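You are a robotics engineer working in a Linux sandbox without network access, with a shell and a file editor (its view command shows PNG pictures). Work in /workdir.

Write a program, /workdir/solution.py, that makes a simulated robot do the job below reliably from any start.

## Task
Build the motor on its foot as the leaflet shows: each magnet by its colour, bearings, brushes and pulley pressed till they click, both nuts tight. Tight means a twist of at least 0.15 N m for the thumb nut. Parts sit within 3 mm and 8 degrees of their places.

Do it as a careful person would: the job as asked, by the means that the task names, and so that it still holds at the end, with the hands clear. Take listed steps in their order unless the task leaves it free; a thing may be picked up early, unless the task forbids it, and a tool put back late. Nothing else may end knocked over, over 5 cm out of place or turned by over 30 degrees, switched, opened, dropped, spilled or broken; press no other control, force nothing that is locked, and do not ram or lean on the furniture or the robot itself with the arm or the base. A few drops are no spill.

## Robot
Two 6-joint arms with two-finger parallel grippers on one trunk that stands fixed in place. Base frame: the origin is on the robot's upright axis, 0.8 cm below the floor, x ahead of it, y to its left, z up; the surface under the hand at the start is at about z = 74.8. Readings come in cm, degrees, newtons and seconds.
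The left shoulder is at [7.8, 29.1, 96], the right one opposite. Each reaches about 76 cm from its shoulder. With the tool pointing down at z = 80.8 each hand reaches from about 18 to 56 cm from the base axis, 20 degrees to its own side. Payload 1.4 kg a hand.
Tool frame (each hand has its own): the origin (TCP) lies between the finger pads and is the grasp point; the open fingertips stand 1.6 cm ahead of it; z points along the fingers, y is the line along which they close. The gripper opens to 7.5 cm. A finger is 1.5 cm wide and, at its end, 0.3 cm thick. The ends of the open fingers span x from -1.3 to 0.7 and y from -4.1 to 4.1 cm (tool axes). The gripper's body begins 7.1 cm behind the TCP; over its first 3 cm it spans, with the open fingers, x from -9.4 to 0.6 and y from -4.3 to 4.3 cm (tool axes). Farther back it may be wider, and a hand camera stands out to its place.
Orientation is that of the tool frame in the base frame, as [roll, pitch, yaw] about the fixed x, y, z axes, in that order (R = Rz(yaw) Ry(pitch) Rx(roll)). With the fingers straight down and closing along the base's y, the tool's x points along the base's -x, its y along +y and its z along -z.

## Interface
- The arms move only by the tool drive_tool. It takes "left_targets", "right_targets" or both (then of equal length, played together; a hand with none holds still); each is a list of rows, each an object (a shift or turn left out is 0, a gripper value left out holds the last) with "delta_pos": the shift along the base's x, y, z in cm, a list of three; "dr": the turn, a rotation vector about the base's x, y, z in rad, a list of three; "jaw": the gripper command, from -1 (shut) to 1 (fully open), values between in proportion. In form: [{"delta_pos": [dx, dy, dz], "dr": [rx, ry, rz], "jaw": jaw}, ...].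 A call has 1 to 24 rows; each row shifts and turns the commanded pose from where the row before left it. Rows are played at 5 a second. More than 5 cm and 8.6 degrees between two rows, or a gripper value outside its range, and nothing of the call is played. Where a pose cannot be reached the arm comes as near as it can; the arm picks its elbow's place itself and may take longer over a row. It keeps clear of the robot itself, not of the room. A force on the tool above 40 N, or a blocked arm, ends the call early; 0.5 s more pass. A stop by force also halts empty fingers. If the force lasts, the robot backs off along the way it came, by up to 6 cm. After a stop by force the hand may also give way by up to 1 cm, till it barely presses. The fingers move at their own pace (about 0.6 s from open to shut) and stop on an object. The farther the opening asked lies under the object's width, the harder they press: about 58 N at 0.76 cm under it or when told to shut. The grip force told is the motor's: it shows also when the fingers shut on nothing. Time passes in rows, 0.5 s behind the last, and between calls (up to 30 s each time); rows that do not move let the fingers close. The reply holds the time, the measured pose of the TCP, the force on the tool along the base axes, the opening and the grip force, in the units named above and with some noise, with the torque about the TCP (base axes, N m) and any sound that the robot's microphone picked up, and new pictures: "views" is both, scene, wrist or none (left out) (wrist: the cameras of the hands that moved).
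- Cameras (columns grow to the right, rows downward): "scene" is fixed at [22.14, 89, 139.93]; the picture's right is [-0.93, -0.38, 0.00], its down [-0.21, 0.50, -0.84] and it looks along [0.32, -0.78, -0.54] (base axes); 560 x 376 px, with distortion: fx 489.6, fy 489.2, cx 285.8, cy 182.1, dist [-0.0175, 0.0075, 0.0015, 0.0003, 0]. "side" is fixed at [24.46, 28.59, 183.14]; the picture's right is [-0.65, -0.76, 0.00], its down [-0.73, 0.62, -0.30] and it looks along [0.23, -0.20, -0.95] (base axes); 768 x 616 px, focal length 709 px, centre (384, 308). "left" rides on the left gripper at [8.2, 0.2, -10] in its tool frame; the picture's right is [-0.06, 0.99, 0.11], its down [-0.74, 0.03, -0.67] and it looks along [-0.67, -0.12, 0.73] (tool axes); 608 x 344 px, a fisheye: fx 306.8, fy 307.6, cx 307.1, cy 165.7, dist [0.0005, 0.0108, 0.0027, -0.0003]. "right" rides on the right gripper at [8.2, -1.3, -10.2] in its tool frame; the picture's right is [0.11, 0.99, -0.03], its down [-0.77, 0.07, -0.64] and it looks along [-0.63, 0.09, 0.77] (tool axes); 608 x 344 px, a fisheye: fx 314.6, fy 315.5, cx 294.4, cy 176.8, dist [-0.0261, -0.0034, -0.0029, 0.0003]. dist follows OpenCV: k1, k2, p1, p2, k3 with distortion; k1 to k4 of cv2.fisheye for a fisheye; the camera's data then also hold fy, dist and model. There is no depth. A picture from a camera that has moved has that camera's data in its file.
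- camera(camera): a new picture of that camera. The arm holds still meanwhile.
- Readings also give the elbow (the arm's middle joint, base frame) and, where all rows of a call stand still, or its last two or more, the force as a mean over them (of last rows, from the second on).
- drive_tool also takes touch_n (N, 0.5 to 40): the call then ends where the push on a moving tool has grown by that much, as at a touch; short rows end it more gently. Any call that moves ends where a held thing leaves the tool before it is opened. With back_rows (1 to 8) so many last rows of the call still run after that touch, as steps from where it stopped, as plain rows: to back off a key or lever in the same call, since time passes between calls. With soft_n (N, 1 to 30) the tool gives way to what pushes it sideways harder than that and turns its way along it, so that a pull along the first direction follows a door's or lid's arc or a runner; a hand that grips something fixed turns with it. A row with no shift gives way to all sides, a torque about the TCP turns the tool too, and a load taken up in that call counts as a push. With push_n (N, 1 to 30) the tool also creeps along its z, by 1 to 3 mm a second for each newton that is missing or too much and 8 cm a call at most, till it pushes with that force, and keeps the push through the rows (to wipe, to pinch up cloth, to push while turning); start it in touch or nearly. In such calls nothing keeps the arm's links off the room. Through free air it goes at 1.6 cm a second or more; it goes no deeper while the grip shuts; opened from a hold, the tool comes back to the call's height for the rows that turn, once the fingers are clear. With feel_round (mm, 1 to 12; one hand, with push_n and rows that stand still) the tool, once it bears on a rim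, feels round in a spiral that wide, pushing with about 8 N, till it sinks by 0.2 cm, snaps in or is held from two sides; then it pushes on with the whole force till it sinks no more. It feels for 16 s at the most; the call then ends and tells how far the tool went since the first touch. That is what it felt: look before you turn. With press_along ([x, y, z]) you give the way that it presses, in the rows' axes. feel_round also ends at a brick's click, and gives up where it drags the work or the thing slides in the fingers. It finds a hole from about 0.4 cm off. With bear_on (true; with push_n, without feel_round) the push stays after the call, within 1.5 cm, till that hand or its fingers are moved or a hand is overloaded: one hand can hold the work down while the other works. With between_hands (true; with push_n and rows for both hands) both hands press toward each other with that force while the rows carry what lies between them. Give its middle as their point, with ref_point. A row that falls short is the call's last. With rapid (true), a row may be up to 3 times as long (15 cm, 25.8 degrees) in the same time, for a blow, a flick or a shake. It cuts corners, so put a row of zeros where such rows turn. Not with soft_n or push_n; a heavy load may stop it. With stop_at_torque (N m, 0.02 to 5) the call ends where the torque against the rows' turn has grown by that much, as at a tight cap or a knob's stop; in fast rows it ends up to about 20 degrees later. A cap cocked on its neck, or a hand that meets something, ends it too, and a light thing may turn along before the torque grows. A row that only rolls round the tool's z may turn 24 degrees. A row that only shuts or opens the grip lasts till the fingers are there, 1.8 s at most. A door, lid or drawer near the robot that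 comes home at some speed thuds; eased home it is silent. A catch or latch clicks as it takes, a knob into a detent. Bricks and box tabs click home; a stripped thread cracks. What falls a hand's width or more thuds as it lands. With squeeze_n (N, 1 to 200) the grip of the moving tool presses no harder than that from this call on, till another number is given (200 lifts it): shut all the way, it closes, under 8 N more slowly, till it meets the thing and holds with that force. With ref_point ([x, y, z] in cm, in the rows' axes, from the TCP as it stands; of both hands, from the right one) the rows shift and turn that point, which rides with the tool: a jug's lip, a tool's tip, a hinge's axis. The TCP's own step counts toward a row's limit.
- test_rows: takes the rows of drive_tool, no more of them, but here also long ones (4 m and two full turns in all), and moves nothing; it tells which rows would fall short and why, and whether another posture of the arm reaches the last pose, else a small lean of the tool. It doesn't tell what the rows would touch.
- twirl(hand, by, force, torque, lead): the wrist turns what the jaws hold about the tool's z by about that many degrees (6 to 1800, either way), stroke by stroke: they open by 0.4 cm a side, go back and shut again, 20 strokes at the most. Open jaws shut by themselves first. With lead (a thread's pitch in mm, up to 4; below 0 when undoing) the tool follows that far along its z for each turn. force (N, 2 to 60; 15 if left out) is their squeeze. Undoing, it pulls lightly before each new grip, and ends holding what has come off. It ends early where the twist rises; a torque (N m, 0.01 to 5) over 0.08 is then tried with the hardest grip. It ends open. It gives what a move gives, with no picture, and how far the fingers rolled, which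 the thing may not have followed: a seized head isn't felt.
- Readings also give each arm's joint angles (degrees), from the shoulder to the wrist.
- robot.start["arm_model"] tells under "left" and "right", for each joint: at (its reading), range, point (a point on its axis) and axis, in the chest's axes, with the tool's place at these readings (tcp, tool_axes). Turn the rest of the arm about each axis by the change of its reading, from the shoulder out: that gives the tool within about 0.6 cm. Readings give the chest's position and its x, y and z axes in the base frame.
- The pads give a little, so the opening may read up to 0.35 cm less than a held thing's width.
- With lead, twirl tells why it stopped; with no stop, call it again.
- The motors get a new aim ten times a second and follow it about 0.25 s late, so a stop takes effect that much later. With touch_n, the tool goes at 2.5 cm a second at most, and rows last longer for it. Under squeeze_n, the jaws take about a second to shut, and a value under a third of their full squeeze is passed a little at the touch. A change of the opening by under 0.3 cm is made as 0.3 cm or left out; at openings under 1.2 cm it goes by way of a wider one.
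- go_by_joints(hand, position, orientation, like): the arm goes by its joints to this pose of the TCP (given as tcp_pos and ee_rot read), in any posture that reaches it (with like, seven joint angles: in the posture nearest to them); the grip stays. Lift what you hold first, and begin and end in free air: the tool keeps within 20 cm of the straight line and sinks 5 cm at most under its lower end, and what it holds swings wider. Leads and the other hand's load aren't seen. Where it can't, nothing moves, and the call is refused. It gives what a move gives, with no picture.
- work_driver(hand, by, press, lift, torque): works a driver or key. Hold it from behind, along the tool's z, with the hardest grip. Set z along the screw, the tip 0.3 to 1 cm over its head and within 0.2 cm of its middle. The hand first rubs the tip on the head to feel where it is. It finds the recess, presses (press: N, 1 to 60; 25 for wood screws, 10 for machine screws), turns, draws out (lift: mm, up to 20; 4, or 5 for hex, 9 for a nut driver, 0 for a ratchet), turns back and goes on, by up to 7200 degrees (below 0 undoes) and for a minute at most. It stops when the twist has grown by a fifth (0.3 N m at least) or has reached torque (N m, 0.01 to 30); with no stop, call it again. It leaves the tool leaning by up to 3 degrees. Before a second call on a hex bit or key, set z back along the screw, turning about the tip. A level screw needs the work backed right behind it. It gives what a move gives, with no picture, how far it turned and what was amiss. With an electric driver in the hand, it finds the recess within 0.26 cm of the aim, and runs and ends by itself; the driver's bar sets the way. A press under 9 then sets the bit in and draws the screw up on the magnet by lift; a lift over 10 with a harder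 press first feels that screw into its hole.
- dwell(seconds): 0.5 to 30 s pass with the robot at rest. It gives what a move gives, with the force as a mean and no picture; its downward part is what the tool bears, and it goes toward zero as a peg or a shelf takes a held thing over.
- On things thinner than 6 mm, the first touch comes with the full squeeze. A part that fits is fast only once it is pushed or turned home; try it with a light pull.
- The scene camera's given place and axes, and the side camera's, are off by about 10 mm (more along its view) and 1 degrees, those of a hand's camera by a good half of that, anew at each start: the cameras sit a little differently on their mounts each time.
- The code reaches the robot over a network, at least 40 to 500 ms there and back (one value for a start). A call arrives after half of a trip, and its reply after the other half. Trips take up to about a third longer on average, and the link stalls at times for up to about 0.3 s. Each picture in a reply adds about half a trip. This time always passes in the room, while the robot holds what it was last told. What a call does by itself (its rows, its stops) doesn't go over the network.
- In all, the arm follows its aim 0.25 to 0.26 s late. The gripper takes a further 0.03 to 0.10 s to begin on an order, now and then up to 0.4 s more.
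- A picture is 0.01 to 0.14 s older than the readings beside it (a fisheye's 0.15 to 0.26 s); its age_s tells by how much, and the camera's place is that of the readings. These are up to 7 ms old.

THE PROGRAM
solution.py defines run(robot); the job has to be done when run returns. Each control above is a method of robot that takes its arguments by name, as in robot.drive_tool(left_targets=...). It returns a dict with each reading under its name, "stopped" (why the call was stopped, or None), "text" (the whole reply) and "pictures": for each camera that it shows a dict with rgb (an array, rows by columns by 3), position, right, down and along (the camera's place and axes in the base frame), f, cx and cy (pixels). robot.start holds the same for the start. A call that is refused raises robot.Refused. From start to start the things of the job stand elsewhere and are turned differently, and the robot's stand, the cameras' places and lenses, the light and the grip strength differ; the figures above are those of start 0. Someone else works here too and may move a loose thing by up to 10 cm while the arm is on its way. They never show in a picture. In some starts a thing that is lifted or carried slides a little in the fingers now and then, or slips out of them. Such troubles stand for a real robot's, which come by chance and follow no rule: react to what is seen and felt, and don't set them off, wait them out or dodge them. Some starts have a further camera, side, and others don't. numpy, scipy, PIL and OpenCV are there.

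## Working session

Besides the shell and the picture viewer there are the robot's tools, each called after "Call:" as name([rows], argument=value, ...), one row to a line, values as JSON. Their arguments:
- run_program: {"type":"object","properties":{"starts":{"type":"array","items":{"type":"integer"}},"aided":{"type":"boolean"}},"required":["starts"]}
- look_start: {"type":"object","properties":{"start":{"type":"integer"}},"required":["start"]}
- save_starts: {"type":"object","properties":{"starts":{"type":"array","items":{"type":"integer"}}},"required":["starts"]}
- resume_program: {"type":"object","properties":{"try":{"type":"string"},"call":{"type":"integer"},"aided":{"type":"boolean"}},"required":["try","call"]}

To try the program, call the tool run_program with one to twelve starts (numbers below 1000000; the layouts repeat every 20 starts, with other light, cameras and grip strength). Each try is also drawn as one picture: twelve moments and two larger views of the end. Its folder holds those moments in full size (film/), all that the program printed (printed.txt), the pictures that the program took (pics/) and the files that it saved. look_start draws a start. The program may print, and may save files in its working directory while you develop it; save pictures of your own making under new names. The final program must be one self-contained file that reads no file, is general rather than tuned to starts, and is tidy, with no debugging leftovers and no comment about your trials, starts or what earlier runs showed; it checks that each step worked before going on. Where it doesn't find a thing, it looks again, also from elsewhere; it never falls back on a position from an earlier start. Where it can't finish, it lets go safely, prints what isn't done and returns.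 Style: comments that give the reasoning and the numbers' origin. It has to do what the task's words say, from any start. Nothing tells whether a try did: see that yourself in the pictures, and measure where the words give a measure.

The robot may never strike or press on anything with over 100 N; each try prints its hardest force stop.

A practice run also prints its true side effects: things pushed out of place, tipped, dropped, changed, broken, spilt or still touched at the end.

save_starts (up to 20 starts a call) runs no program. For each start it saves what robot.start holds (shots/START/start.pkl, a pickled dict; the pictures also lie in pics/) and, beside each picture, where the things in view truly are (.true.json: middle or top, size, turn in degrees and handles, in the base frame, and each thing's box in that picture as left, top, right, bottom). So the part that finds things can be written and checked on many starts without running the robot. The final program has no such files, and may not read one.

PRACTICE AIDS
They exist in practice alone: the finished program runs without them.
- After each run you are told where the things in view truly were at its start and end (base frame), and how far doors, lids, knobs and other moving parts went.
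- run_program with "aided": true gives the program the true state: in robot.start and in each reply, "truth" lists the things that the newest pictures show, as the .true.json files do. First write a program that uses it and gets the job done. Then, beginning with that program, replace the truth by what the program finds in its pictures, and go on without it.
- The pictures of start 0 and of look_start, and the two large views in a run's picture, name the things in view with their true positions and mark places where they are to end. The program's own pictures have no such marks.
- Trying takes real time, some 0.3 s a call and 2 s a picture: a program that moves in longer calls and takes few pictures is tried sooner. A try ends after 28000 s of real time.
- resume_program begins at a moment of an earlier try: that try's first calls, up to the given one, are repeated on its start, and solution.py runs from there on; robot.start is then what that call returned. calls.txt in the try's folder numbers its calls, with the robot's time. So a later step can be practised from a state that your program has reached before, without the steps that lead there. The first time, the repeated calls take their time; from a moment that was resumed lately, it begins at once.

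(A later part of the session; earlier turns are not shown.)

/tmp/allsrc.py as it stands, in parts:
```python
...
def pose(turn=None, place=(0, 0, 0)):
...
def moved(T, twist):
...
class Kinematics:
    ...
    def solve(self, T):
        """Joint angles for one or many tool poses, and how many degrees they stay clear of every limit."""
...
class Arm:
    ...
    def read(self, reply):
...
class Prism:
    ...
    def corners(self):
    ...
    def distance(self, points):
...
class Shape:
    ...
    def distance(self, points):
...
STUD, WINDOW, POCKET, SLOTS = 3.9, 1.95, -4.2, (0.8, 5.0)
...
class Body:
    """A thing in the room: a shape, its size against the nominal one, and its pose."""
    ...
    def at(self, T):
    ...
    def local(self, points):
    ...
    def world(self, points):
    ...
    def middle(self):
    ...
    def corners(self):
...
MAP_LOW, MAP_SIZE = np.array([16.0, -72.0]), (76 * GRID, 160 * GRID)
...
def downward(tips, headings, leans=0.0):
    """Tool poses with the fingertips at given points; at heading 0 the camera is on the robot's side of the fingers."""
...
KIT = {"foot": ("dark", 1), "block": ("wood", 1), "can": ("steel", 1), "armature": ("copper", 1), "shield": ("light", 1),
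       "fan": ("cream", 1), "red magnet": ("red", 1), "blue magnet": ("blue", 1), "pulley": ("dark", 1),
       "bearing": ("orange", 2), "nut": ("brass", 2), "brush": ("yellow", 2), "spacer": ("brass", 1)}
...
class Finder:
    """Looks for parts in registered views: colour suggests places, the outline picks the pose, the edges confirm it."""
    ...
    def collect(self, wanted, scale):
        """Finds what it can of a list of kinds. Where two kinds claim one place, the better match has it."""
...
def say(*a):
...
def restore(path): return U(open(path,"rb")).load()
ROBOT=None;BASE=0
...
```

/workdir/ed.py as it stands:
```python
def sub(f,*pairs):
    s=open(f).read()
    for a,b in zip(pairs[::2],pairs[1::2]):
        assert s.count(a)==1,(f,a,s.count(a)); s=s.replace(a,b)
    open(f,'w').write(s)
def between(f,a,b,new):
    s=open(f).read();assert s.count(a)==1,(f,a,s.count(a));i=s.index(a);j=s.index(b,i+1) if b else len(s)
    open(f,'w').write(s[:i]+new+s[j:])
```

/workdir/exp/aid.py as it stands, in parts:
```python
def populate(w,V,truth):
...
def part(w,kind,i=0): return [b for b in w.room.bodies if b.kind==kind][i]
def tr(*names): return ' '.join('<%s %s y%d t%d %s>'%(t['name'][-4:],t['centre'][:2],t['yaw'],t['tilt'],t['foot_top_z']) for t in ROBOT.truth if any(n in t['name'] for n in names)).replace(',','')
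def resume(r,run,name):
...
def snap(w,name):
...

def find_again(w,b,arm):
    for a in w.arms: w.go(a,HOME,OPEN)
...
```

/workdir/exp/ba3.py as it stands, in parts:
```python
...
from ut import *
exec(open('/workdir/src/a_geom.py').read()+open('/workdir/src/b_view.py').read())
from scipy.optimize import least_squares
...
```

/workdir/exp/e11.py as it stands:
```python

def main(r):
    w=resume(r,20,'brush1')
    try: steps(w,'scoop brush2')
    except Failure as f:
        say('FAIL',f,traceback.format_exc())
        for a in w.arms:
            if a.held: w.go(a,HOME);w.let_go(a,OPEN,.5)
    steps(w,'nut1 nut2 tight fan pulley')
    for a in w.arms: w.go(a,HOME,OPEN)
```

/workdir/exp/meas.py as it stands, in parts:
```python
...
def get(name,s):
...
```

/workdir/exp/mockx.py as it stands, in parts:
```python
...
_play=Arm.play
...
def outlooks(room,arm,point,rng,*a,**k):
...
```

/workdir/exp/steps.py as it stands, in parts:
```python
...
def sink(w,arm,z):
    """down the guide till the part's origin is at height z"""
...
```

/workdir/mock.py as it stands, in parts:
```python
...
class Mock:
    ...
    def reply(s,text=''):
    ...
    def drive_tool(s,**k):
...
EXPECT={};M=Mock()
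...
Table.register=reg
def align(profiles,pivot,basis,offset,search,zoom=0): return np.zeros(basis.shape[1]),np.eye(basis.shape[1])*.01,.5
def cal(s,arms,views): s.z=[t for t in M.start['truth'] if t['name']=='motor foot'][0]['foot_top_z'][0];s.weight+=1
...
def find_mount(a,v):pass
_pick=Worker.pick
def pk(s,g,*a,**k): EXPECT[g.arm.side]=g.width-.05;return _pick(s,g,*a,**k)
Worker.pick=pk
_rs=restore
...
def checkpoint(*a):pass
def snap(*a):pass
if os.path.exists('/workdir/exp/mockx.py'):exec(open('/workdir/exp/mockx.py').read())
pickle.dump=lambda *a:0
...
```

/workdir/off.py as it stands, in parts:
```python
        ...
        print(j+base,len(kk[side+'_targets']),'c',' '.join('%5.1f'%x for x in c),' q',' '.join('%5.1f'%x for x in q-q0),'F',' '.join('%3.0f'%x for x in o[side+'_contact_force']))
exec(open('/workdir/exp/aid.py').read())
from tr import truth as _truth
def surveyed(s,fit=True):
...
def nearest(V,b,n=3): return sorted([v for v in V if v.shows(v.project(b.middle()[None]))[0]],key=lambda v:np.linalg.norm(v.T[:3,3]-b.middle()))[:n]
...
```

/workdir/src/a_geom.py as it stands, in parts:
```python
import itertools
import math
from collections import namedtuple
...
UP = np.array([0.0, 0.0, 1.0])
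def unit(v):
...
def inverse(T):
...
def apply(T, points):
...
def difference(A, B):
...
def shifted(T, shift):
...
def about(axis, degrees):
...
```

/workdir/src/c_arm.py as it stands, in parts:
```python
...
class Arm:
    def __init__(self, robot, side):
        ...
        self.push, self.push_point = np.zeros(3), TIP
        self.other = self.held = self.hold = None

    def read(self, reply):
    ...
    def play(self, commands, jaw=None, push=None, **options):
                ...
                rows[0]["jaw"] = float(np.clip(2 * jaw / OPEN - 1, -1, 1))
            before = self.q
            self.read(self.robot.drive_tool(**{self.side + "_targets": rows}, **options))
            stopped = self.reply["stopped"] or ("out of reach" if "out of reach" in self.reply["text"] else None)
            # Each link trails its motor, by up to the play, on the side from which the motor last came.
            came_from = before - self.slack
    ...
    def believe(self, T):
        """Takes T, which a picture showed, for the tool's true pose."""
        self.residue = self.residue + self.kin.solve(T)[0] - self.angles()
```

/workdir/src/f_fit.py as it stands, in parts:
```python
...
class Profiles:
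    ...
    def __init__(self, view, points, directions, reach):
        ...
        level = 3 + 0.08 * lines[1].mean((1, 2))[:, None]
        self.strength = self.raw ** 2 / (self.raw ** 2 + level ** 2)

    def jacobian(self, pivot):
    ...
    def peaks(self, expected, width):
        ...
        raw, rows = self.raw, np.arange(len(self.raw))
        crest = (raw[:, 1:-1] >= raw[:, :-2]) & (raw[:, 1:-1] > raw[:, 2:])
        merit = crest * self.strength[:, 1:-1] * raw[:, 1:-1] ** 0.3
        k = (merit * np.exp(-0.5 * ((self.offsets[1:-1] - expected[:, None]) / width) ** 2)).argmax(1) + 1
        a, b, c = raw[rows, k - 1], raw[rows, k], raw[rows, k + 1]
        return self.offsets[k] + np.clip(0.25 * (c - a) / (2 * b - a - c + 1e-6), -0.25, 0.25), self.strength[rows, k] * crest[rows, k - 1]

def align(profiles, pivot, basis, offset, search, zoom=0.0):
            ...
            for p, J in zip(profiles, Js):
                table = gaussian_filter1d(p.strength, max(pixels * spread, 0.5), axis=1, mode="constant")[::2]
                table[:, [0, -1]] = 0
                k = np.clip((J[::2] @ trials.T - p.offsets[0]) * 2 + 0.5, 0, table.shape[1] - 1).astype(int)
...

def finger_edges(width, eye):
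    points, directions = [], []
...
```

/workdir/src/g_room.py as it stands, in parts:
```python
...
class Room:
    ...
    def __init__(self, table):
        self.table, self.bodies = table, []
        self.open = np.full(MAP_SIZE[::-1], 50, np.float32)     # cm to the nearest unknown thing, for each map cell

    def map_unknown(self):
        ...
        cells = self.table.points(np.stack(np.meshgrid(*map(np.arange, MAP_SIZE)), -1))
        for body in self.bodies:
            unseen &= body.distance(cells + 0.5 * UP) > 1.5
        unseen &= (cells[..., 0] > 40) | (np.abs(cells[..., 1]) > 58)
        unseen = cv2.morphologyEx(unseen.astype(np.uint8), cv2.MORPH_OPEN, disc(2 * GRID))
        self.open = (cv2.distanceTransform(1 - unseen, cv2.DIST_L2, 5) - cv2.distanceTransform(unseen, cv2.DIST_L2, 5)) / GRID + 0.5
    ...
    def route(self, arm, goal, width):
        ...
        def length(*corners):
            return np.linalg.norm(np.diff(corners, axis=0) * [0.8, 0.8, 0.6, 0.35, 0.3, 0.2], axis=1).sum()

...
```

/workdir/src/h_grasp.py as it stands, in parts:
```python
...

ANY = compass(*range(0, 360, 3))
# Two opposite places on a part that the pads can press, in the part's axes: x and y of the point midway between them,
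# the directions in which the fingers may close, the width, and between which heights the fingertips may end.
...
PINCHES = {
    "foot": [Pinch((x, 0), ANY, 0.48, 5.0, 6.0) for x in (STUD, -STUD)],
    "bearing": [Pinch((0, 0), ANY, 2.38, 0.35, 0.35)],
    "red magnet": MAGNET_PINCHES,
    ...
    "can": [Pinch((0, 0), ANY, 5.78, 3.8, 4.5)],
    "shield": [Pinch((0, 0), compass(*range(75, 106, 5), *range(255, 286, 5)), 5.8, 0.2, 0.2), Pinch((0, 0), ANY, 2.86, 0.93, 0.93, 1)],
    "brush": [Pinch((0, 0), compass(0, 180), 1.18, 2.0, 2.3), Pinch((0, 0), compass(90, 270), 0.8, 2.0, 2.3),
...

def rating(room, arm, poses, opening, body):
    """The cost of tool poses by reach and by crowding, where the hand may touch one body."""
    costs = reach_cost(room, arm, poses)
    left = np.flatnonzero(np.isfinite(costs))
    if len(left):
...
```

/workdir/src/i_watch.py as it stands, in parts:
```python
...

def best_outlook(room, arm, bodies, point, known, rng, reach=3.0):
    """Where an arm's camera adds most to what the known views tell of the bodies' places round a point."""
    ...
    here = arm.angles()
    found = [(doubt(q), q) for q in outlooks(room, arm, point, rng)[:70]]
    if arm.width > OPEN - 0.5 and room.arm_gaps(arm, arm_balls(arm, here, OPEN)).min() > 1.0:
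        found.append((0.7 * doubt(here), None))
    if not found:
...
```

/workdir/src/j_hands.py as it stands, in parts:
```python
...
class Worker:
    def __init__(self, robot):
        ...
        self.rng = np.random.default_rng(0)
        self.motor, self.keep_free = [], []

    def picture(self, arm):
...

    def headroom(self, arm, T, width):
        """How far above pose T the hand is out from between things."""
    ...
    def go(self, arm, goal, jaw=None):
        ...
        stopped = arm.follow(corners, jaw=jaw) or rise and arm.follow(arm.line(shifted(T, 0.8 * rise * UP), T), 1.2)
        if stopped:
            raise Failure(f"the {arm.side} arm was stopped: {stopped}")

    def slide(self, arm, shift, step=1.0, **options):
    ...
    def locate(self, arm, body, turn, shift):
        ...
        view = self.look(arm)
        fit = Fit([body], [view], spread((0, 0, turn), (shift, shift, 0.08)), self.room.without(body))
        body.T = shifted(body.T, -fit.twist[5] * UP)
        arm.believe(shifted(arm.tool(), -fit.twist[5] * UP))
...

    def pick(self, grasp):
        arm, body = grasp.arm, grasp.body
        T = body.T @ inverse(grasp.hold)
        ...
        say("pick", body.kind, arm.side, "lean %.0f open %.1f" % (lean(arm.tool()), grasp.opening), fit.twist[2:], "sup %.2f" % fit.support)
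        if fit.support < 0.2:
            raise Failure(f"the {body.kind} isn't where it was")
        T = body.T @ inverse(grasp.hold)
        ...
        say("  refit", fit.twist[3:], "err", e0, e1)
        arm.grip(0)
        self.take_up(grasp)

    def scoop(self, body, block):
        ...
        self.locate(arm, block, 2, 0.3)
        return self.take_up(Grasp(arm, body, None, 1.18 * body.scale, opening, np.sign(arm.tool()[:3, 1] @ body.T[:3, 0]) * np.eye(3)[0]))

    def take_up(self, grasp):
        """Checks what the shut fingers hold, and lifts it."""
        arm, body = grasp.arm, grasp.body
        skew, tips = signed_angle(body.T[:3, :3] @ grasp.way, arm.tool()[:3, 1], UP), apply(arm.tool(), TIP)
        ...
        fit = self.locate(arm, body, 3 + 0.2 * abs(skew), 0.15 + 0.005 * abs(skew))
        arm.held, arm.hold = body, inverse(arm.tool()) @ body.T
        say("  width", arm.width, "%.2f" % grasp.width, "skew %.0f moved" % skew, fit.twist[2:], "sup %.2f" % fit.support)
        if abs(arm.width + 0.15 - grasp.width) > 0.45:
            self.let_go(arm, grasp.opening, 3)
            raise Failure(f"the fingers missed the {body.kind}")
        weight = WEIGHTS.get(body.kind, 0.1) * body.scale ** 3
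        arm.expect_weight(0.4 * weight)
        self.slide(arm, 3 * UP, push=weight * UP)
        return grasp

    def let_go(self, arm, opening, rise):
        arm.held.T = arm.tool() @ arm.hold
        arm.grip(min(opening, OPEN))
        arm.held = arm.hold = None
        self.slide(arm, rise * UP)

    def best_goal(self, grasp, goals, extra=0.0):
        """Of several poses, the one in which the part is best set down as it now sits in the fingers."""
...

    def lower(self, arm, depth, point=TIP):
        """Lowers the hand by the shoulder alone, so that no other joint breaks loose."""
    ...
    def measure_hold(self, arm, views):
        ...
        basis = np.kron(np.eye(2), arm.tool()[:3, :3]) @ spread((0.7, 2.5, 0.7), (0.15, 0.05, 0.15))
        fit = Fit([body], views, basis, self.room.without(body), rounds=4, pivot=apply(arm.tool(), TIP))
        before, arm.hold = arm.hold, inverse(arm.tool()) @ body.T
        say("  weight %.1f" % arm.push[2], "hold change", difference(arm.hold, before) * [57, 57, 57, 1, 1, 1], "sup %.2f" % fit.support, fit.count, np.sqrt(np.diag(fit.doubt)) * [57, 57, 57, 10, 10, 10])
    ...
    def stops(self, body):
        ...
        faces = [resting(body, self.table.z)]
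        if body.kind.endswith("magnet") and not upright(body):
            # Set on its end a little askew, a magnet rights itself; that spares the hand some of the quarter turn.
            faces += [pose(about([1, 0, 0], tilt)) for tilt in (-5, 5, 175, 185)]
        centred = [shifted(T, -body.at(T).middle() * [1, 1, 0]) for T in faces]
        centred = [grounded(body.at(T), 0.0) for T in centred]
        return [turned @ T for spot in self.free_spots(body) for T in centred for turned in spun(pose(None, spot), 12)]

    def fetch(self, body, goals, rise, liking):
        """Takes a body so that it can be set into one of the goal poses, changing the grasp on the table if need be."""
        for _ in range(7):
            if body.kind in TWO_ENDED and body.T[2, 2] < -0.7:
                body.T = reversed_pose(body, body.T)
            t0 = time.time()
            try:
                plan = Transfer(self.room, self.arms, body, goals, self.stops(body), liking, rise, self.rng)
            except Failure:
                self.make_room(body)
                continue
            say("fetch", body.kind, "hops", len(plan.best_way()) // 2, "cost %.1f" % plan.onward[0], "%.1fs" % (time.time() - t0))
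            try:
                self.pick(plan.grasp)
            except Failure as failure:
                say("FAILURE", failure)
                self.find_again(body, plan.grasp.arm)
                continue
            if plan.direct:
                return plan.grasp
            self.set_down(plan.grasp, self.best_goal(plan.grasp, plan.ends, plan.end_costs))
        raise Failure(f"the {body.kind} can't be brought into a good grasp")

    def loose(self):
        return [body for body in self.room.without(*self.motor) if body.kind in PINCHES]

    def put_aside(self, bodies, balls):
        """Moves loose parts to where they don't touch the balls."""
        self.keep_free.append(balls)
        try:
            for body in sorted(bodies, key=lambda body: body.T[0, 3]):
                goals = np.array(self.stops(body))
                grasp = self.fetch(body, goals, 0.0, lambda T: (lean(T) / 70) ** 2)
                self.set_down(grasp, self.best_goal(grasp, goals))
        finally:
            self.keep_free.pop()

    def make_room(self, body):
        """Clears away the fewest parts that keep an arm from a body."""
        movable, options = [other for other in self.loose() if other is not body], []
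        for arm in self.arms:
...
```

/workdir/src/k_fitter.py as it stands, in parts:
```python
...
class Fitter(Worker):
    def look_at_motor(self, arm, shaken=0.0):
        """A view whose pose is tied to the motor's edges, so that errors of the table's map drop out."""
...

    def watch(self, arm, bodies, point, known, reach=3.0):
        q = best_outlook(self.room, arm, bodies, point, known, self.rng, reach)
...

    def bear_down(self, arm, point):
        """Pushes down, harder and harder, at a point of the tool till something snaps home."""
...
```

```bash
cd /workdir && export OMP_NUM_THREADS=1 && cat > exp/pert.py <<'E'
exec(open('/workdir/off.py').read())
import collections
rng=np.random.default_rng(1);D=collections.defaultdict(list);t0=time.time()
for s in (12,5,0,9):
    w,V,T=surveyed(s,False);B=[Body(*b) for b in pickle.load(open(f'/tmp/bodies{s}.pkl','rb'))]
    for b in B:
        for v in nearest(V,b,2):
            O=[o for o in B if o is not b];r=b.at(b.T);Fit([r],[v],on_table(2,.1),O,search=False)
            c=b.at(moved(b.T,np.r_[0,0,rng.normal()*.05,rng.normal(0,.25,2),0]));Fit([c],[v],on_table(4,.3),O);D[b.kind].append(np.linalg.norm(c.middle()-r.middle())>.12)
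for f in sorted(glob.glob('runs/020_start12/snap*'))[:13]+glob.glob('runs/01[68]_start12/snap*'):
    Vs,B,H=restore(f);foot=[b for b in B if b.kind=='foot'][0];held=[h for h,_ in H if h];M=[foot]+[b for b in B if b is not foot and b not in held and np.linalg.norm((b.middle()-foot.middle())[:2])<4.5]
    for v in Vs:
        for name,G,basis in [('motor',M,on_table(3,.4))]+[('held',held,spread(3,.25))]*len(held):
            O=[o for o in B if o not in G];r=[b.at(b.T) for b in G];Fit(r,Vs if name=='held' else [v],basis*.3,O,search=False)
            X=moved(pose(None,G[0].middle()),basis@rng.normal(0,.8,basis.shape[1]))@pose(None,-G[0].middle())
            c=[b.at(X@b.T) for b in G];Fit(c,Vs if name=='held' else [v],basis,O);D[name].append(np.linalg.norm(c[0].middle()-r[0].middle())>.08)
print({k[:5]:f'{sum(v)}/{len(v)}' for k,v in D.items()},round(time.time()-t0))
E
python3 exp/pert.py; python3 - <<'E'
from ed import *
sub('src/f_fit.py','''        self.strength = self.raw ** 2 / (self.raw ** 2 + level ** 2)
''','''        crests = np.pad((self.raw[:, 1:-1] >= self.raw[:, :-2]) & (self.raw[:, 1:-1] > self.raw[:, 2:]), ((0, 0), (1, 1)))
        self.strength = crests * self.raw ** 2 / (self.raw ** 2 + level ** 2)
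''','''        crest = (raw[:, 1:-1] >= raw[:, :-2]) & (raw[:, 1:-1] > raw[:, 2:])
        merit = crest * self.strength[:, 1:-1] * raw[:, 1:-1] ** 0.3
        k = (merit * np.exp(-0.5 * ((self.offsets[1:-1] - expected[:, None]) / width) ** 2)).argmax(1) + 1
''','''        merit = self.strength * raw ** 0.3 * np.exp(-0.5 * ((self.offsets - expected[:, None]) / width) ** 2)
        k = merit[:, 1:-1].argmax(1) + 1
''','''self.strength[rows, k] * crest[rows, k - 1]''','''self.strength[rows, k]''',
'''                table = gaussian_filter1d(p.strength, max(pixels * spread, 0.5), axis=1, mode="constant")[::2]
''','''                soft = math.hypot(pixels * spread, 1.2)
                table = np.minimum(2.5 * soft * gaussian_filter1d(p.strength[::2], soft, axis=1, mode="constant"), 1)
''')
E
python3 exp/pert.py
```

```text
{'beari': '0/16', 'pulle': '0/8', 'blue ': '0/8', 'space': '1/8', 'fan': '0/8', 'armat': '0/8', 'shiel': '0/8', 'foot': '0/8', 'block': '0/8', 'red m': '1/8', 'can': '0/8', 'nut': '0/16', 'brush': '1/16', 'motor': '7/46', 'held': '22/26'} 36
{'beari': '0/16', 'pulle': '0/8', 'blue ': '0/8', 'space': '0/8', 'fan': '0/8', 'armat': '0/8', 'shiel': '0/8', 'foot': '0/8', 'block': '0/8', 'red m': '2/8', 'can': '0/8', 'nut': '0/16', 'brush': '1/16', 'motor': '7/46', 'held': '21/26'} 32
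```

```bash
cd /workdir && export OMP_NUM_THREADS=1 && python3 - <<'E'
exec(open('/workdir/off.py').read())
w,V,T=surveyed(12,False);a=w.arms[0];H=np.arange(-220,221,5.)
for z in (3,9.5,16,21):
  print('z',z)
  for x in (32,36,40,44,48):
    o=[]
    for y in (-16,-8,0,8,16,24):
        m=a.kin.solve(downward(np.array([x,y,w.table.z+z]),H))[1]>5
        m&=np.abs(H-np.degrees(np.arctan2(y-29,x-7.8)))<180
        o.append('%4d..%4d%s'%(H[m].min(),H[m].max(),' ' if m.sum()==(np.ptp(H[m])/5+1) else '*') if m.any() else '     -     ')
    print(x,*o)
E
```

```text
z 3
32 -175..  55* -170..  60  -165..  70  -155..  80  -145..  90  -130.. 105 
36      -      -165..  65* -160..  70  -155..  80  -140..  95  -130.. 105 
40      -      -165..  65* -155..  75  -150..  85  -140..  95  -125.. 110 
44      -      -160..  70* -155..  75* -145..  85  -135..  95  -125.. 110 
48      -           -      -150..  80* -145..  90  -135.. 100  -125.. 110 
z 9.5
32      -      -170..  60  -165..  70  -155..  80  -145..  90  -130.. 105 
36      -      -165..  65* -160..  70  -155..  80  -140..  95  -130.. 105 
40      -      -165..  65* -155..  75  -150..  85  -140..  95  -125.. 110 
44      -           -      -155..  75* -145..  85  -135..  95  -125.. 110 
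48      -           -      -150..  80* -145..  90* -135.. 100  -125.. 110 
z 16
32      -      -170..  60* -165..  70  -155..  80  -145..  90  -130.. 105 
36      -      -165..  65* -160..  70  -155..  80  -140..  95  -130.. 105 
40      -           -      -155..  75* -150..  85  -140..  95  -125.. 110 
44      -           -      -155..  75* -145..  85* -135..  95  -125.. 110 
48      -           -           -      -145..  90* -135.. 100* -125.. 110 
z 21
32      -           -      -165..  70* -155..  80  -145..  90  -130.. 105 
36      -           -      -160..  70* -155..  80  -140..  95  -130.. 105 
40      -           -           -      -150..  85* -140..  95  -125.. 110 
44      -           -           -      -145..  85* -135..  95* -125.. 110*
48      -           -           -           -      -135.. 100* -125.. 110*
```

```bash
cd /workdir && export OMP_NUM_THREADS=1 && cp -r src /tmp/src_before_job && python3 - <<'E'
from ed import *
sub('src/c_arm.py','''        self.other = self.held = self.hold = None
''','''        self.other = self.held = self.hold = self.grasp = None
        self.clicks = 0
''','''            before = self.q
            self.read(self.robot.drive_tool(**{self.side + "_targets": rows}, **options))
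''','''            before = self.q
            self.read(self.robot.drive_tool(**{self.side + "_targets": rows}, **options))
            self.clicks += str(self.reply.get("heard")).count("snap") - str(self.reply.get("heard")).count("pop")
''','''            if stopped:
                return stopped
''','''            if self.held and self.width < self.grasp.width - 0.6:
                raise Failure(f"the {self.held.kind} slipped out")
            if stopped:
                return stopped
''')
sub('src/f_fit.py','''def finger_edges(''','''def widening_fit(bodies, views, bases, others, enough, **options):
    """Fits with ever wider spreads till enough of the edges are found; a wider fit has to be clearly the better one."""
    best = None
    for basis in bases:
        fit = Fit([body.at(body.T) for body in bodies], views, basis, others, rounds=6 if best else 4, **options)
        if not best or fit.support > 1.2 * best.support + 0.02:
            best = fit
        if best.support > enough:
            break
    for body in bodies:
        body.T = best.change @ body.T
    return best


def finger_edges(''')
sub('src/h_grasp.py','''    "foot": [Pinch((x, 0), ANY, 0.48, 5.0, 6.0) for x in (STUD, -STUD)],
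''','''    "foot": [Pinch((0, 0), ACROSS, 3.54, 1.63, 1.63), *(Pinch((x, 0), ANY, 0.48, 5.0, 6.0, 1) for x in (STUD, -STUD))],
''','''Pinch((0, 0), compass(*range(75, 106, 5), *range(255, 286, 5)), 5.8''','''Pinch((0, 0), ACROSS, 5.8''',
'''ANY = compass(*range(0, 360, 3))
''','''ANY, ACROSS = compass(*range(0, 360, 3)), compass(*range(75, 106, 5), *range(255, 286, 5))
''')
sub('src/i_watch.py','''def best_outlook(''','''def travel(arm, q):
    """About how many cm the hand moves on the way to joint angles."""
    return np.linalg.norm((q - arm.angles()) * LEVERS, axis=-1)


def best_outlook(''','''found = [(doubt(q), q) for q in''','''found = [(doubt(q) * (1 + travel(arm, q) / 150), q) for q in''','''0.7 * doubt(here)''','''0.8 * doubt(here)''')
sub('src/g_room.py','''* [0.8, 0.8, 0.6, 0.35, 0.3, 0.2], axis=1)''','''* LEVERS, axis=1)''','''SHELF = ''','''LEVERS = np.array([0.8, 0.8, 0.6, 0.35, 0.3, 0.2])                    # cm that a degree of each joint moves the hand
SHELF = ''')
f='src/j_hands.py'
sub(f,'''        self.motor, self.keep_free = [], []
''','''        self.motor, self.keep_free, self.last_seen = [], [], []
        self.scale = None
''','''    def headroom(''','''    def sweep(self):
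        """New views of the whole table, each from a little beside a posture of the survey."""
        views = []
        for arm in self.arms:
            self.go(arm.other, HOME)
            for q in SURVEY + self.rng.uniform(-1, 1, SURVEY.shape) * [7, 0, 0, 5, 5, 20]:
                with contextlib.suppress(Failure):
                    self.go(arm, q, 0)
                    views.append(self.look(arm))
        return views

    def look_round(self, point):
        """Views of a point from above, from up to four different sides."""
        views = []
        for arm in self.arms * 2:
            q = outlooks(self.room, arm, point, self.rng, 24, 40)
            if len(q):
                eyes = unit((arm.kin.forward(q) @ arm.mount)[:, :3, 3] - point)
                alike = sum(np.exp(6 * eyes @ unit(view.T[:3, 3] - point) - 6) for view in views)
                with contextlib.suppress(Failure):
                    self.go(arm, q[(travel(arm, q) / 60 + 2 * alike - 2 * eyes[:, 2]).argmin()], OPEN)
                    views.append(self.look(arm))
        return views

    def missing(self):
        known = [body.kind for body in self.room.bodies]
        return [kind for kind, (_, count) in KIT.items() for _ in range(count - known.count(kind))]

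    def forget(self, body):
        if body in self.room.without(*self.motor):
            self.room.bodies.remove(body)
            self.last_seen.append(np.r_[body.middle()[:2], self.table.z])

    def take_stock(self, views):
        """Looks in views for what is missing: first the foot, which tells the kit's size, then the block, which may hold parts."""
        if not views:
            return
        finder = Finder(self.room, views, self.room.bodies)
        if not self.motor:
            self.motor = finder.collect(["foot"], None)
            self.room.bodies += self.motor
        if self.motor:
            self.scale = self.motor[0].scale
            for wanted in ({"block"}, KIT.keys() - {"block"}):
                new = finder.collect([kind for kind in self.missing() if kind in wanted], self.scale)
                say("found", *[f"{b.kind[:5]}{b.middle()[:2].round(1)}{b.T[2,2]:.0f}/{b.merit:.2f}" for b in new])
                self.room.bodies += new
        self.room.map_unknown()

    def look_again(self):
        """Looks for missing parts where they were last seen, then in the block, then all over the table."""
        places = self.last_seen + [body.middle() for body in self.room.bodies if body.kind == "block" and "brush" in self.missing()]
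        self.last_seen = []
        for place in [*places, None]:
            if self.missing():
                say("LOOK AGAIN", self.missing(), place)
                self.take_stock(self.sweep() if place is None else self.look_round(place))

    def headroom(''','''        fit = Fit([body], [view], spread((0, 0, turn), (shift, shift, 0.08)), self.room.without(body))
''','''        bases = [spread((0, 0, k * turn), (k * shift, k * shift, 0.08)) for k in (1, 3)]
        fit = widening_fit([body], [view], bases, self.room.without(body), 0.4)
''','''    def pick(self, grasp):
''','''    def pinch(self, grasp):
''','''        if fit.support < 0.2:
            raise Failure''','''        if fit.support < 0.23:
            self.forget(body)
            raise Failure''','''        arm.grip(0)
        self.take_up(grasp)
''','''        arm.grip(0)
        self.feel_hold(grasp)
''','''        return self.take_up(Grasp(arm, body, None, 1.18 * body.scale, opening, np.sign(arm.tool()[:3, 1] @ body.T[:3, 0]) * np.eye(3)[0]))

    def take_up(self, grasp):
        """Checks what the shut fingers hold, and lifts it."""
''','''        self.feel_hold(Grasp(arm, body, None, 1.18 * body.scale, opening, np.sign(arm.tool()[:3, 1] @ body.T[:3, 0]) * np.eye(3)[0]))
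        self.lift(arm)
        self.set_down(arm, self.stops(body))

    def feel_hold(self, grasp):
        """Checks what the shut fingers hold."""
''','''        arm.held, arm.hold = body, inverse(arm.tool()) @ body.T
        say("  width"''','''        say("  width"''','''            self.let_go(arm, grasp.opening, 3)
            raise Failure(f"the fingers missed the {body.kind}")
        weight = WEIGHTS.get(body.kind, 0.1) * body.scale ** 3
''','''            arm.grip(min(arm.width + 0.6, OPEN))
            self.slide(arm, 3 * UP)
            self.forget(body)
            raise Failure(f"the fingers missed the {body.kind}")
        arm.held, arm.hold, arm.grasp = body, inverse(arm.tool()) @ body.T, grasp._replace(width=arm.width + 0.15)

    def lift(self, arm):
        weight = WEIGHTS.get(arm.held.kind, 0.1) * self.scale ** 3
''','''push=weight * UP)
        return grasp
''','''push=weight * UP)
''','''    def let_go(self, arm, opening, rise):
        arm.held.T = arm.tool() @ arm.hold
        arm.grip(min(opening, OPEN))
        arm.held = arm.hold = None
''','''    def let_go(self, arm, spare, rise):
        arm.held.T, arm.held = arm.tool() @ arm.hold, None
        arm.grip(min(arm.grasp.width + spare, OPEN))
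''')
between(f,'    def best_goal(','    def lower(','''    def best_goal(self, arm, goals, extra=0.0, rise=0.0):
        """Of several poses, the one in which the part is best set down as it now sits in the fingers."""
        tools = goals @ inverse(arm.hold)
        for lift in (0.1, 0.4):
            costs = rating(self.room, arm, shifted(tools, lift * UP), arm.grasp.opening, arm.held, rise) + extra
            if np.isfinite(costs.min(initial=np.inf)):
                return goals[costs.argmin()]
        raise Failure(f"the {arm.held.kind} can't be set down as it is held")

    def set_down(self, arm, goals, extra=0.0):
        body, goal = arm.held, self.best_goal(arm, goals, extra)
        self.go(arm, shifted(goal @ inverse(arm.hold), 2 * UP))
        self.measure_hold(arm, [self.look(arm)])
        T = goal @ inverse(arm.hold)
        arm.follow(arm.line(shifted(T, 0.5 * UP)), 0.8)
        self.land(arm)
        say("  down", difference(arm.tool(), T) * [57, 57, 57, 1, 1, 1])
        self.let_go(arm, arm.grasp.opening - arm.grasp.width, max(3.5, body.corners()[:, 2].max() - apply(T, TIP)[2]))
        body.T = resting(body, self.table.z)
        fit = self.locate(arm, body, 4, 0.4)
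        say("  rests", fit.twist[2:], "sup %.2f" % fit.support, tr(body.kind))
        if fit.support < 0.23:
            self.forget(body)
            raise Failure(f"the {body.kind} didn't stay where it was set down")

''')
sub(f,'''        fit = Fit([body], views, basis, self.room.without(body), rounds=4, pivot=apply(arm.tool(), TIP))
''','''        fit = widening_fit([body], views, (basis, 3 * basis), self.room.without(body), 0.38, pivot=apply(arm.tool(), TIP))
''','''        if body.kind.endswith("magnet") and not upright(body):
            # Set on its end a little askew, a magnet rights itself; that spares the hand some of the quarter turn.
            faces += [pose(about([1, 0, 0], tilt)) for tilt in (-5, 5, 175, 185)]
''','''        if body.kind not in ("brush", "armature") and not upright(body):
            # Set on its end a little askew, a squat part rights itself; that spares the hand some of the quarter turn.
            faces += [pose(about([1, 0, 0], tilt)) for tilt in (-5, 5, 175, 185)[:4 if body.kind in TWO_ENDED else 2]]
''','''        return [turned @ T for spot in self.free_spots(body) for T in centred for turned in spun(pose(None, spot), 12)]
''','''        return np.reshape([spun(pose(None, spot), 12) @ T for spot in self.free_spots(body) for T in centred], (-1, 4, 4))
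''')
between(f,'    def fetch(','    def make_room(','''    def fetch(self, body, goals, rise, liking):
        """Takes a body so that it can be set into one of the goal poses, changing the grasp on the table if need be."""
        for _ in range(7):
            if body.kind in TWO_ENDED and body.T[2, 2] < -0.7:
                body.T = reversed_pose(body, body.T)
            t0 = time.time()
            try:
                plan = Transfer(self.room, self.arms, body, goals, self.stops(body), liking, rise, self.rng)
            except Failure:
                self.get_at(body)
                continue
            say("fetch", body.kind, "hops", len(plan.best_way()) // 2, "cost %.1f" % plan.onward[0], "%.1fs" % (time.time() - t0))
            arm = plan.grasp.arm
            self.pinch(plan.grasp)
            self.lift(arm)
            if plan.direct:
                return arm
            self.set_down(arm, plan.ends, plan.end_costs)
        raise Failure(f"the {body.kind} can't be brought into a good grasp")

    def get_at(self, body):
        """Helps where no plain grasp is found."""
        for block in self.room.bodies:
            if block.kind == "block" and np.linalg.norm(block.local(body.middle()) - [POCKET, 0, 1]) < 1.5:
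                return self.scoop(body, block)
        return self.make_room(body)

    def loose(self):
        return [body for body in self.room.without(*self.motor) if body.kind in PINCHES]

    def put_aside(self, bodies, balls):
        """Moves loose parts to where they don't touch the balls."""
        self.keep_free.append(balls)
        try:
            for body in sorted(bodies, key=lambda body: body.T[0, 3]):
                goals = self.stops(body)
                self.set_down(self.fetch(body, goals, 0.0, lambda T: (lean(T) / 70) ** 2), goals)
        finally:
            self.keep_free.pop()

''')
sub('src/h_grasp.py','''def rating(room, arm, poses, opening, body):''','''def rating(room, arm, poses, opening, body, rise=0.0):''','''    costs = reach_cost(room, arm, poses)
    left''','''    costs = reach_cost(room, arm, poses, rise)
    left''')
sub('src/a_geom.py','import itertools\n','import contextlib\nimport itertools\n')
sub('src/g_room.py','''        for body in self.bodies:
            unseen &= body.distance(cells + 0.5 * UP) > 1.5
        unseen &= (cells[..., 0] > 40) | (np.abs(cells[..., 1]) > 58)
''','''        for body in self.bodies:
            self.accounted |= body.distance(cells + 0.5 * UP) < 1.5
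        unseen &= ~self.accounted & ((cells[..., 0] > 40) | (np.abs(cells[..., 1]) > 58))
''','''        self.open = np.full(''','''        self.accounted = np.zeros(MAP_SIZE[::-1], bool)
        self.open = np.full(''')
f='src/k_fitter.py'
between(f,'    def look_at_motor(','    def watch(','''    def tie(self, view):
        """Fits the motor's edges in a view, within what is doubtful of the view's own pose."""
        copies, lever = [body.at(body.T) for body in self.motor], np.eye(6)
        lever[3:, :3] = np.cross(np.eye(3), view.T[:3, 3] - copies[0].middle())
        doubt = lever @ np.linalg.inv(view.information) @ lever.T * 4 + spread(0.1, 0.04) ** 2
        return Fit(copies, [view], np.linalg.cholesky(doubt), self.room.without(*self.motor), rounds=2, search=False, zoom=0.0)

    def look_at_motor(self, arm, shaken=0.0):
        """A view whose pose is tied to the motor's edges, so that errors of the table's map drop out."""
        view = self.look(arm)
        fit = self.tie(view)
        if shaken or fit.support < 0.27:
            bases = [on_table(8 * shift, shift) for shift in (max(shaken, 0.05), 0.35, 1.2)]
            wide = widening_fit(self.motor, [view], bases, self.room.without(*self.motor), 0.3)
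            if np.abs(wide.twist * [6, 6, 6, 1, 1, 1]).max() > 0.1 or wide.support < 0.27:
                say("  motor moved", wide.twist[2:5] * [57, 1, 1], "sup %.2f %.2f" % (fit.support, wide.support), wide.count)
            fit = self.tie(view)
        if fit.support < 0.17 and fit.count > 60:
            self.views = [view]
            snap(self, "lost")
            raise Failure("the motor isn't where it was")
        view.T, view.fit = inverse(fit.change) @ view.T, fit
        arm.believe(view.T @ inverse(arm.mount))
        return view

    def find_motor(self):
        """Finds the foot anew, with all that is on it, and measures the kit's size from close by."""
        foot, others = self.motor[0], self.room.without(*self.motor)
        views = self.look_round(foot.T[:3, 3])
        if not views:
            raise Failure("there is no room to look at the motor")
        for found in Finder(self.room, views, others).collect(["foot"], self.scale):
            change = found.T @ inverse(foot.T)
            for body in self.motor:
                body.T = change @ body.T
        fit = Fit(self.motor, views, on_table(2, 0.2), others)
        say("motor at", foot.T[:2, 3], "%.0f" % signed_angle(np.eye(3)[0], foot.T[:3, 0], UP), "sup %.2f size %.3f %.3f" % (fit.support, self.scale, fit.size), tr("foot"))
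        if fit.support < 0.25:
            raise Failure("the motor isn't found")
        if len(self.motor) == 1:
            self.scale *= fit.size
            for body in self.room.bodies:
                body.scale = self.scale

''')
sub('src/c_arm.py','''self.kin.solve(T)[0] - self.angles()''','''self.kin.solve(T)[0] - self.angles()
        if self.held:
            self.held.T = T @ self.hold''')
between(f,'    def bear_down(',None,'''    def sink(self, arm, seat):
        """Slides the held part down its guide to a pose; returns how far above that it ends."""
        for _ in range(2):
            self.slide(arm, (seat[2, 3] - arm.held.T[2, 3] - 0.25) * UP, 0.5, free=False)
            self.look_at_motor(arm)
            height = arm.held.T[2, 3] - seat[2, 3]
            say("  sunk to", arm.held.T[:3, 3] - seat[:3, 3])
            if height < 0.2:
                break
        return height

    def bear_down(self, arm, point, most=32):
        """Pushes down, harder and harder, at a point of the tool till something snaps home."""
        arm.push_point, touch, clicks = point, arm.q, arm.clicks
        before = apply(arm.tool(), point)
        try:
            for force in range(5, most + 1, 3):
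                if arm.play([touch] * 3, push=-force * UP) or arm.clicks > clicks:
                    break
            say("  press", force, arm.force, apply(arm.tool(), point) - before)
            arm.play([arm.q] * 4, push=np.zeros(3))
        finally:
            arm.push_point = TIP

    def press(self, arm, point, opening):
        """Presses down on a point with the fingertips till something clicks."""
        R = Rotation.align_vectors([-UP], [arm.tool()[:3, 2]])[0].as_matrix() @ arm.tool()[:3, :3]
        T = pose(R, point - R @ TIP)
        arm.grip(opening)
        arm.follow(arm.line(shifted(T, 1.3 * UP), shifted(T, 0.5 * UP)), 0.8)
        self.look_at_motor(arm)
        way = arm.sinking(TIP) / arm.sinking(TIP)[2]
        arm.trim(shifted(T, 0.4 * way), across=0.07, along=0.2)
        self.lower(arm, (arm.tool() - T)[2, 3] + 0.3)
        say("  touch at", apply(arm.tool(), TIP) - apply(T, TIP))
        self.bear_down(arm, TIP)
        self.slide(arm, 2 * UP)

    def verify(self, arm, body, seat):
        """Sees with both cameras that a part which was let go sits in its place, and counts it to the motor."""
        for fresh in (False, True):
            body.T, views = seat, []
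            for each in (arm, arm.other):
                views.append(self.watch(each, [body], body.middle(), views, body.shape.radius) if fresh else self.look_at_motor(each))
            fit = widening_fit([body], views, (spread(1.5, 0.12), spread(5, 0.5)), self.room.without(body), 0.3)
            miss = fit.twist @ np.kron(np.eye(2), seat[:3, :3])
            self.views = views
            snap(self, "done" + body.kind)
            say("CHECK", body.kind, miss * [57, 57, 57, 1, 1, 1], "sup %.2f" % fit.support, fit.count, tr(body.kind))
            if fit.support > 0.2 and np.linalg.norm(miss[3:]) < 0.3 and np.linalg.norm(miss[:3 - is_round(body)]) < math.radians(8):
                self.motor.append(body)
                return
        if fit.support < 0.25:
            self.forget(body)
        raise Failure(f"the {body.kind} doesn't sit in its place")
''')
open('src/l_drag.py','w').write('''

# ---------------------------------------------------------------- bringing the foot within reach

# Balls that cover the foot's plate, and the room above it that the hands need to set the magnets.
PLATE = np.array([[x, y, 1, 3.8] for x in (-4, 0, 4) for y in (-2, 2)], float)
ELBOW_ROOM = string_of_balls([0, -7, 15], [0, 7, 15], 7.5)
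# How unwelcome it is to move a thing out of the way: the armature stands on the end of its shaft, the block isn't ours to move.
BOTHER = {"armature": 6.0, "block": 100.0}


def awkwardness(arms, T, limit=np.inf):
    """How poor a place is for building: with the tool down the arms reach 42 cm easily, and the studs' line should point ahead."""
    far = max(np.linalg.norm((T[:3, 3] - arm.kin.base)[:2]) for arm in arms)
    return (max(far - 42, 0) / 4) ** 2 + min((math.degrees(math.asin(min(abs(T[1, 0]), 1))) / 25) ** 2, limit)


def in_the_way(bodies, balls):
    """The bodies that balls run into as they move; the first axis of balls is their way."""
    found = []
    for body in bodies:
        gaps = (body.distance(balls[..., :3], 9) - balls[..., 3]).min(1) - (1.5 if body.kind == "armature" else 0)
        if gaps.min() < min(0, gaps[0] - 0.2):
            found.append(body)
    return found


class Drag:
    """The best way to slide the foot, which is too heavy for the soft wrists to carry level, to a place for building."""

    def __init__(self, room, arms, foot, limit, rng):
        self.room, self.foot, self.cost = room, foot, np.inf
        grasps = [grasp for arm in arms for grasp in self.grasps(arm, rng)]
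        ways = []
        for x, y, turn in itertools.product((35, 38, 41, 44), range(-12, 13, 3), range(0, 360, 15)):
            twist = difference(pose(about(UP, turn), [x, y, foot.T[2, 3]]), foot.T)
            if abs(twist[2]) < 1.8:
                # The foot turns late, when it has left its neighbours behind.
                way = np.array([moved(foot.T, twist * np.repeat([share ** 2, share], 3)) for share in np.linspace(0, 1, 8)])
                ways.append((awkwardness(arms, way[-1], limit) + np.linalg.norm(twist[3:]) / 20 + abs(twist[2]) / 2, way))
        for cost, way in sorted(ways, key=lambda pair: pair[0]):
            if cost < self.cost:
                self.consider(way, cost, grasps)
        if self.cost > BOTHER["block"]:
            raise Failure("the foot can't be brought within reach")

    def grasps(self, arm, rng):
        """A few grasps for each pinch, with their costs."""
        poses, rows = trial_grasps(self.foot, 0.0, rng, 1500)
        costs = reach_cost(self.room, arm, poses) + (lean(poses) / 60) ** 2
        for chosen in np.split(np.arange(len(poses)), 3):
            chosen = chosen[np.isfinite(costs[chosen])][:60]
            if len(chosen):
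                costs[chosen] += crowding(self.room, arm, poses[chosen], rows[chosen, 0] + 1.2, self.foot, self.foot.T) / 2
                for k in chosen[np.isfinite(costs[chosen])][:16]:
                    yield costs[k], rows[k, 1] > 0, Grasp(arm, self.foot, inverse(poses[k]) @ self.foot.T, rows[k, 0], rows[k, 0] + 1.2, rows[k, 2:])

    def consider(self, way, cost, grasps):
        others, plate = self.room.without(self.foot), placed(way, PLATE * self.foot.scale)
        above = placed(way[-1], ELBOW_ROOM)
        swept = set(in_the_way(others, plate)) | {body for body in others if (body.distance(above[:, :3], 9) < above[:, 3]).any()}
        turn = abs(difference(way[-1], way[0])[2])
        # A stud may turn in the fingers, so it suits ways without much of a turn.
        for extra, grasp in sorted(((extra + by_stud * (0.5 + 4 * turn), grasp) for extra, by_stud, grasp in grasps), key=lambda pair: pair[0]):
            if cost + extra + sum(BOTHER.get(body.kind, 1.0) for body in swept) >= self.cost:
                break
            arm = grasp.arm
            q, margins = arm.kin.solve([*way, shifted(way[-1], 6 * UP)] @ inverse(grasp.hold))
            if margins.min() > 6:
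                hand = swollen(arm, arm_balls(arm, q, grasp.opening))
                blockers = swept.union(in_the_way(others, hand + [0, 0, 0, 0.7]))
                total = cost + extra + sum(BOTHER.get(body.kind, 1.0) for body in blockers)
                if total < self.cost and self.room.gaps(hand, self.room.bodies).min() > 0:
                    self.cost, self.grasp, self.way, self.angles, self.blockers = total, grasp, way, q, blockers
                    self.balls = np.vstack([*plate, *hand, above])
''')
open('src/m_job.py','w').write('''

# ---------------------------------------------------------------- the job

SHAFT_TOP, STUD_TOP = 10.88, 9.55
TRIES = 6


def straight(T):
    return ((lean(T) - 5) / 12) ** 2


def heading(arm, near):
    return near + signed_angle(-compass(near)[0], arm.tool()[:3, 0], UP)


class Job(Fitter):
    def on(self, kind, x=0.0, y=0.0, z=0.0, turn=0.0):
        """A pose given in the axes and nominal lengths of a part of the motor."""
        return self.fitted(kind).T @ pose(about(UP, turn), np.array([x, y, z]) * self.scale)

    def fitted(self, kind):
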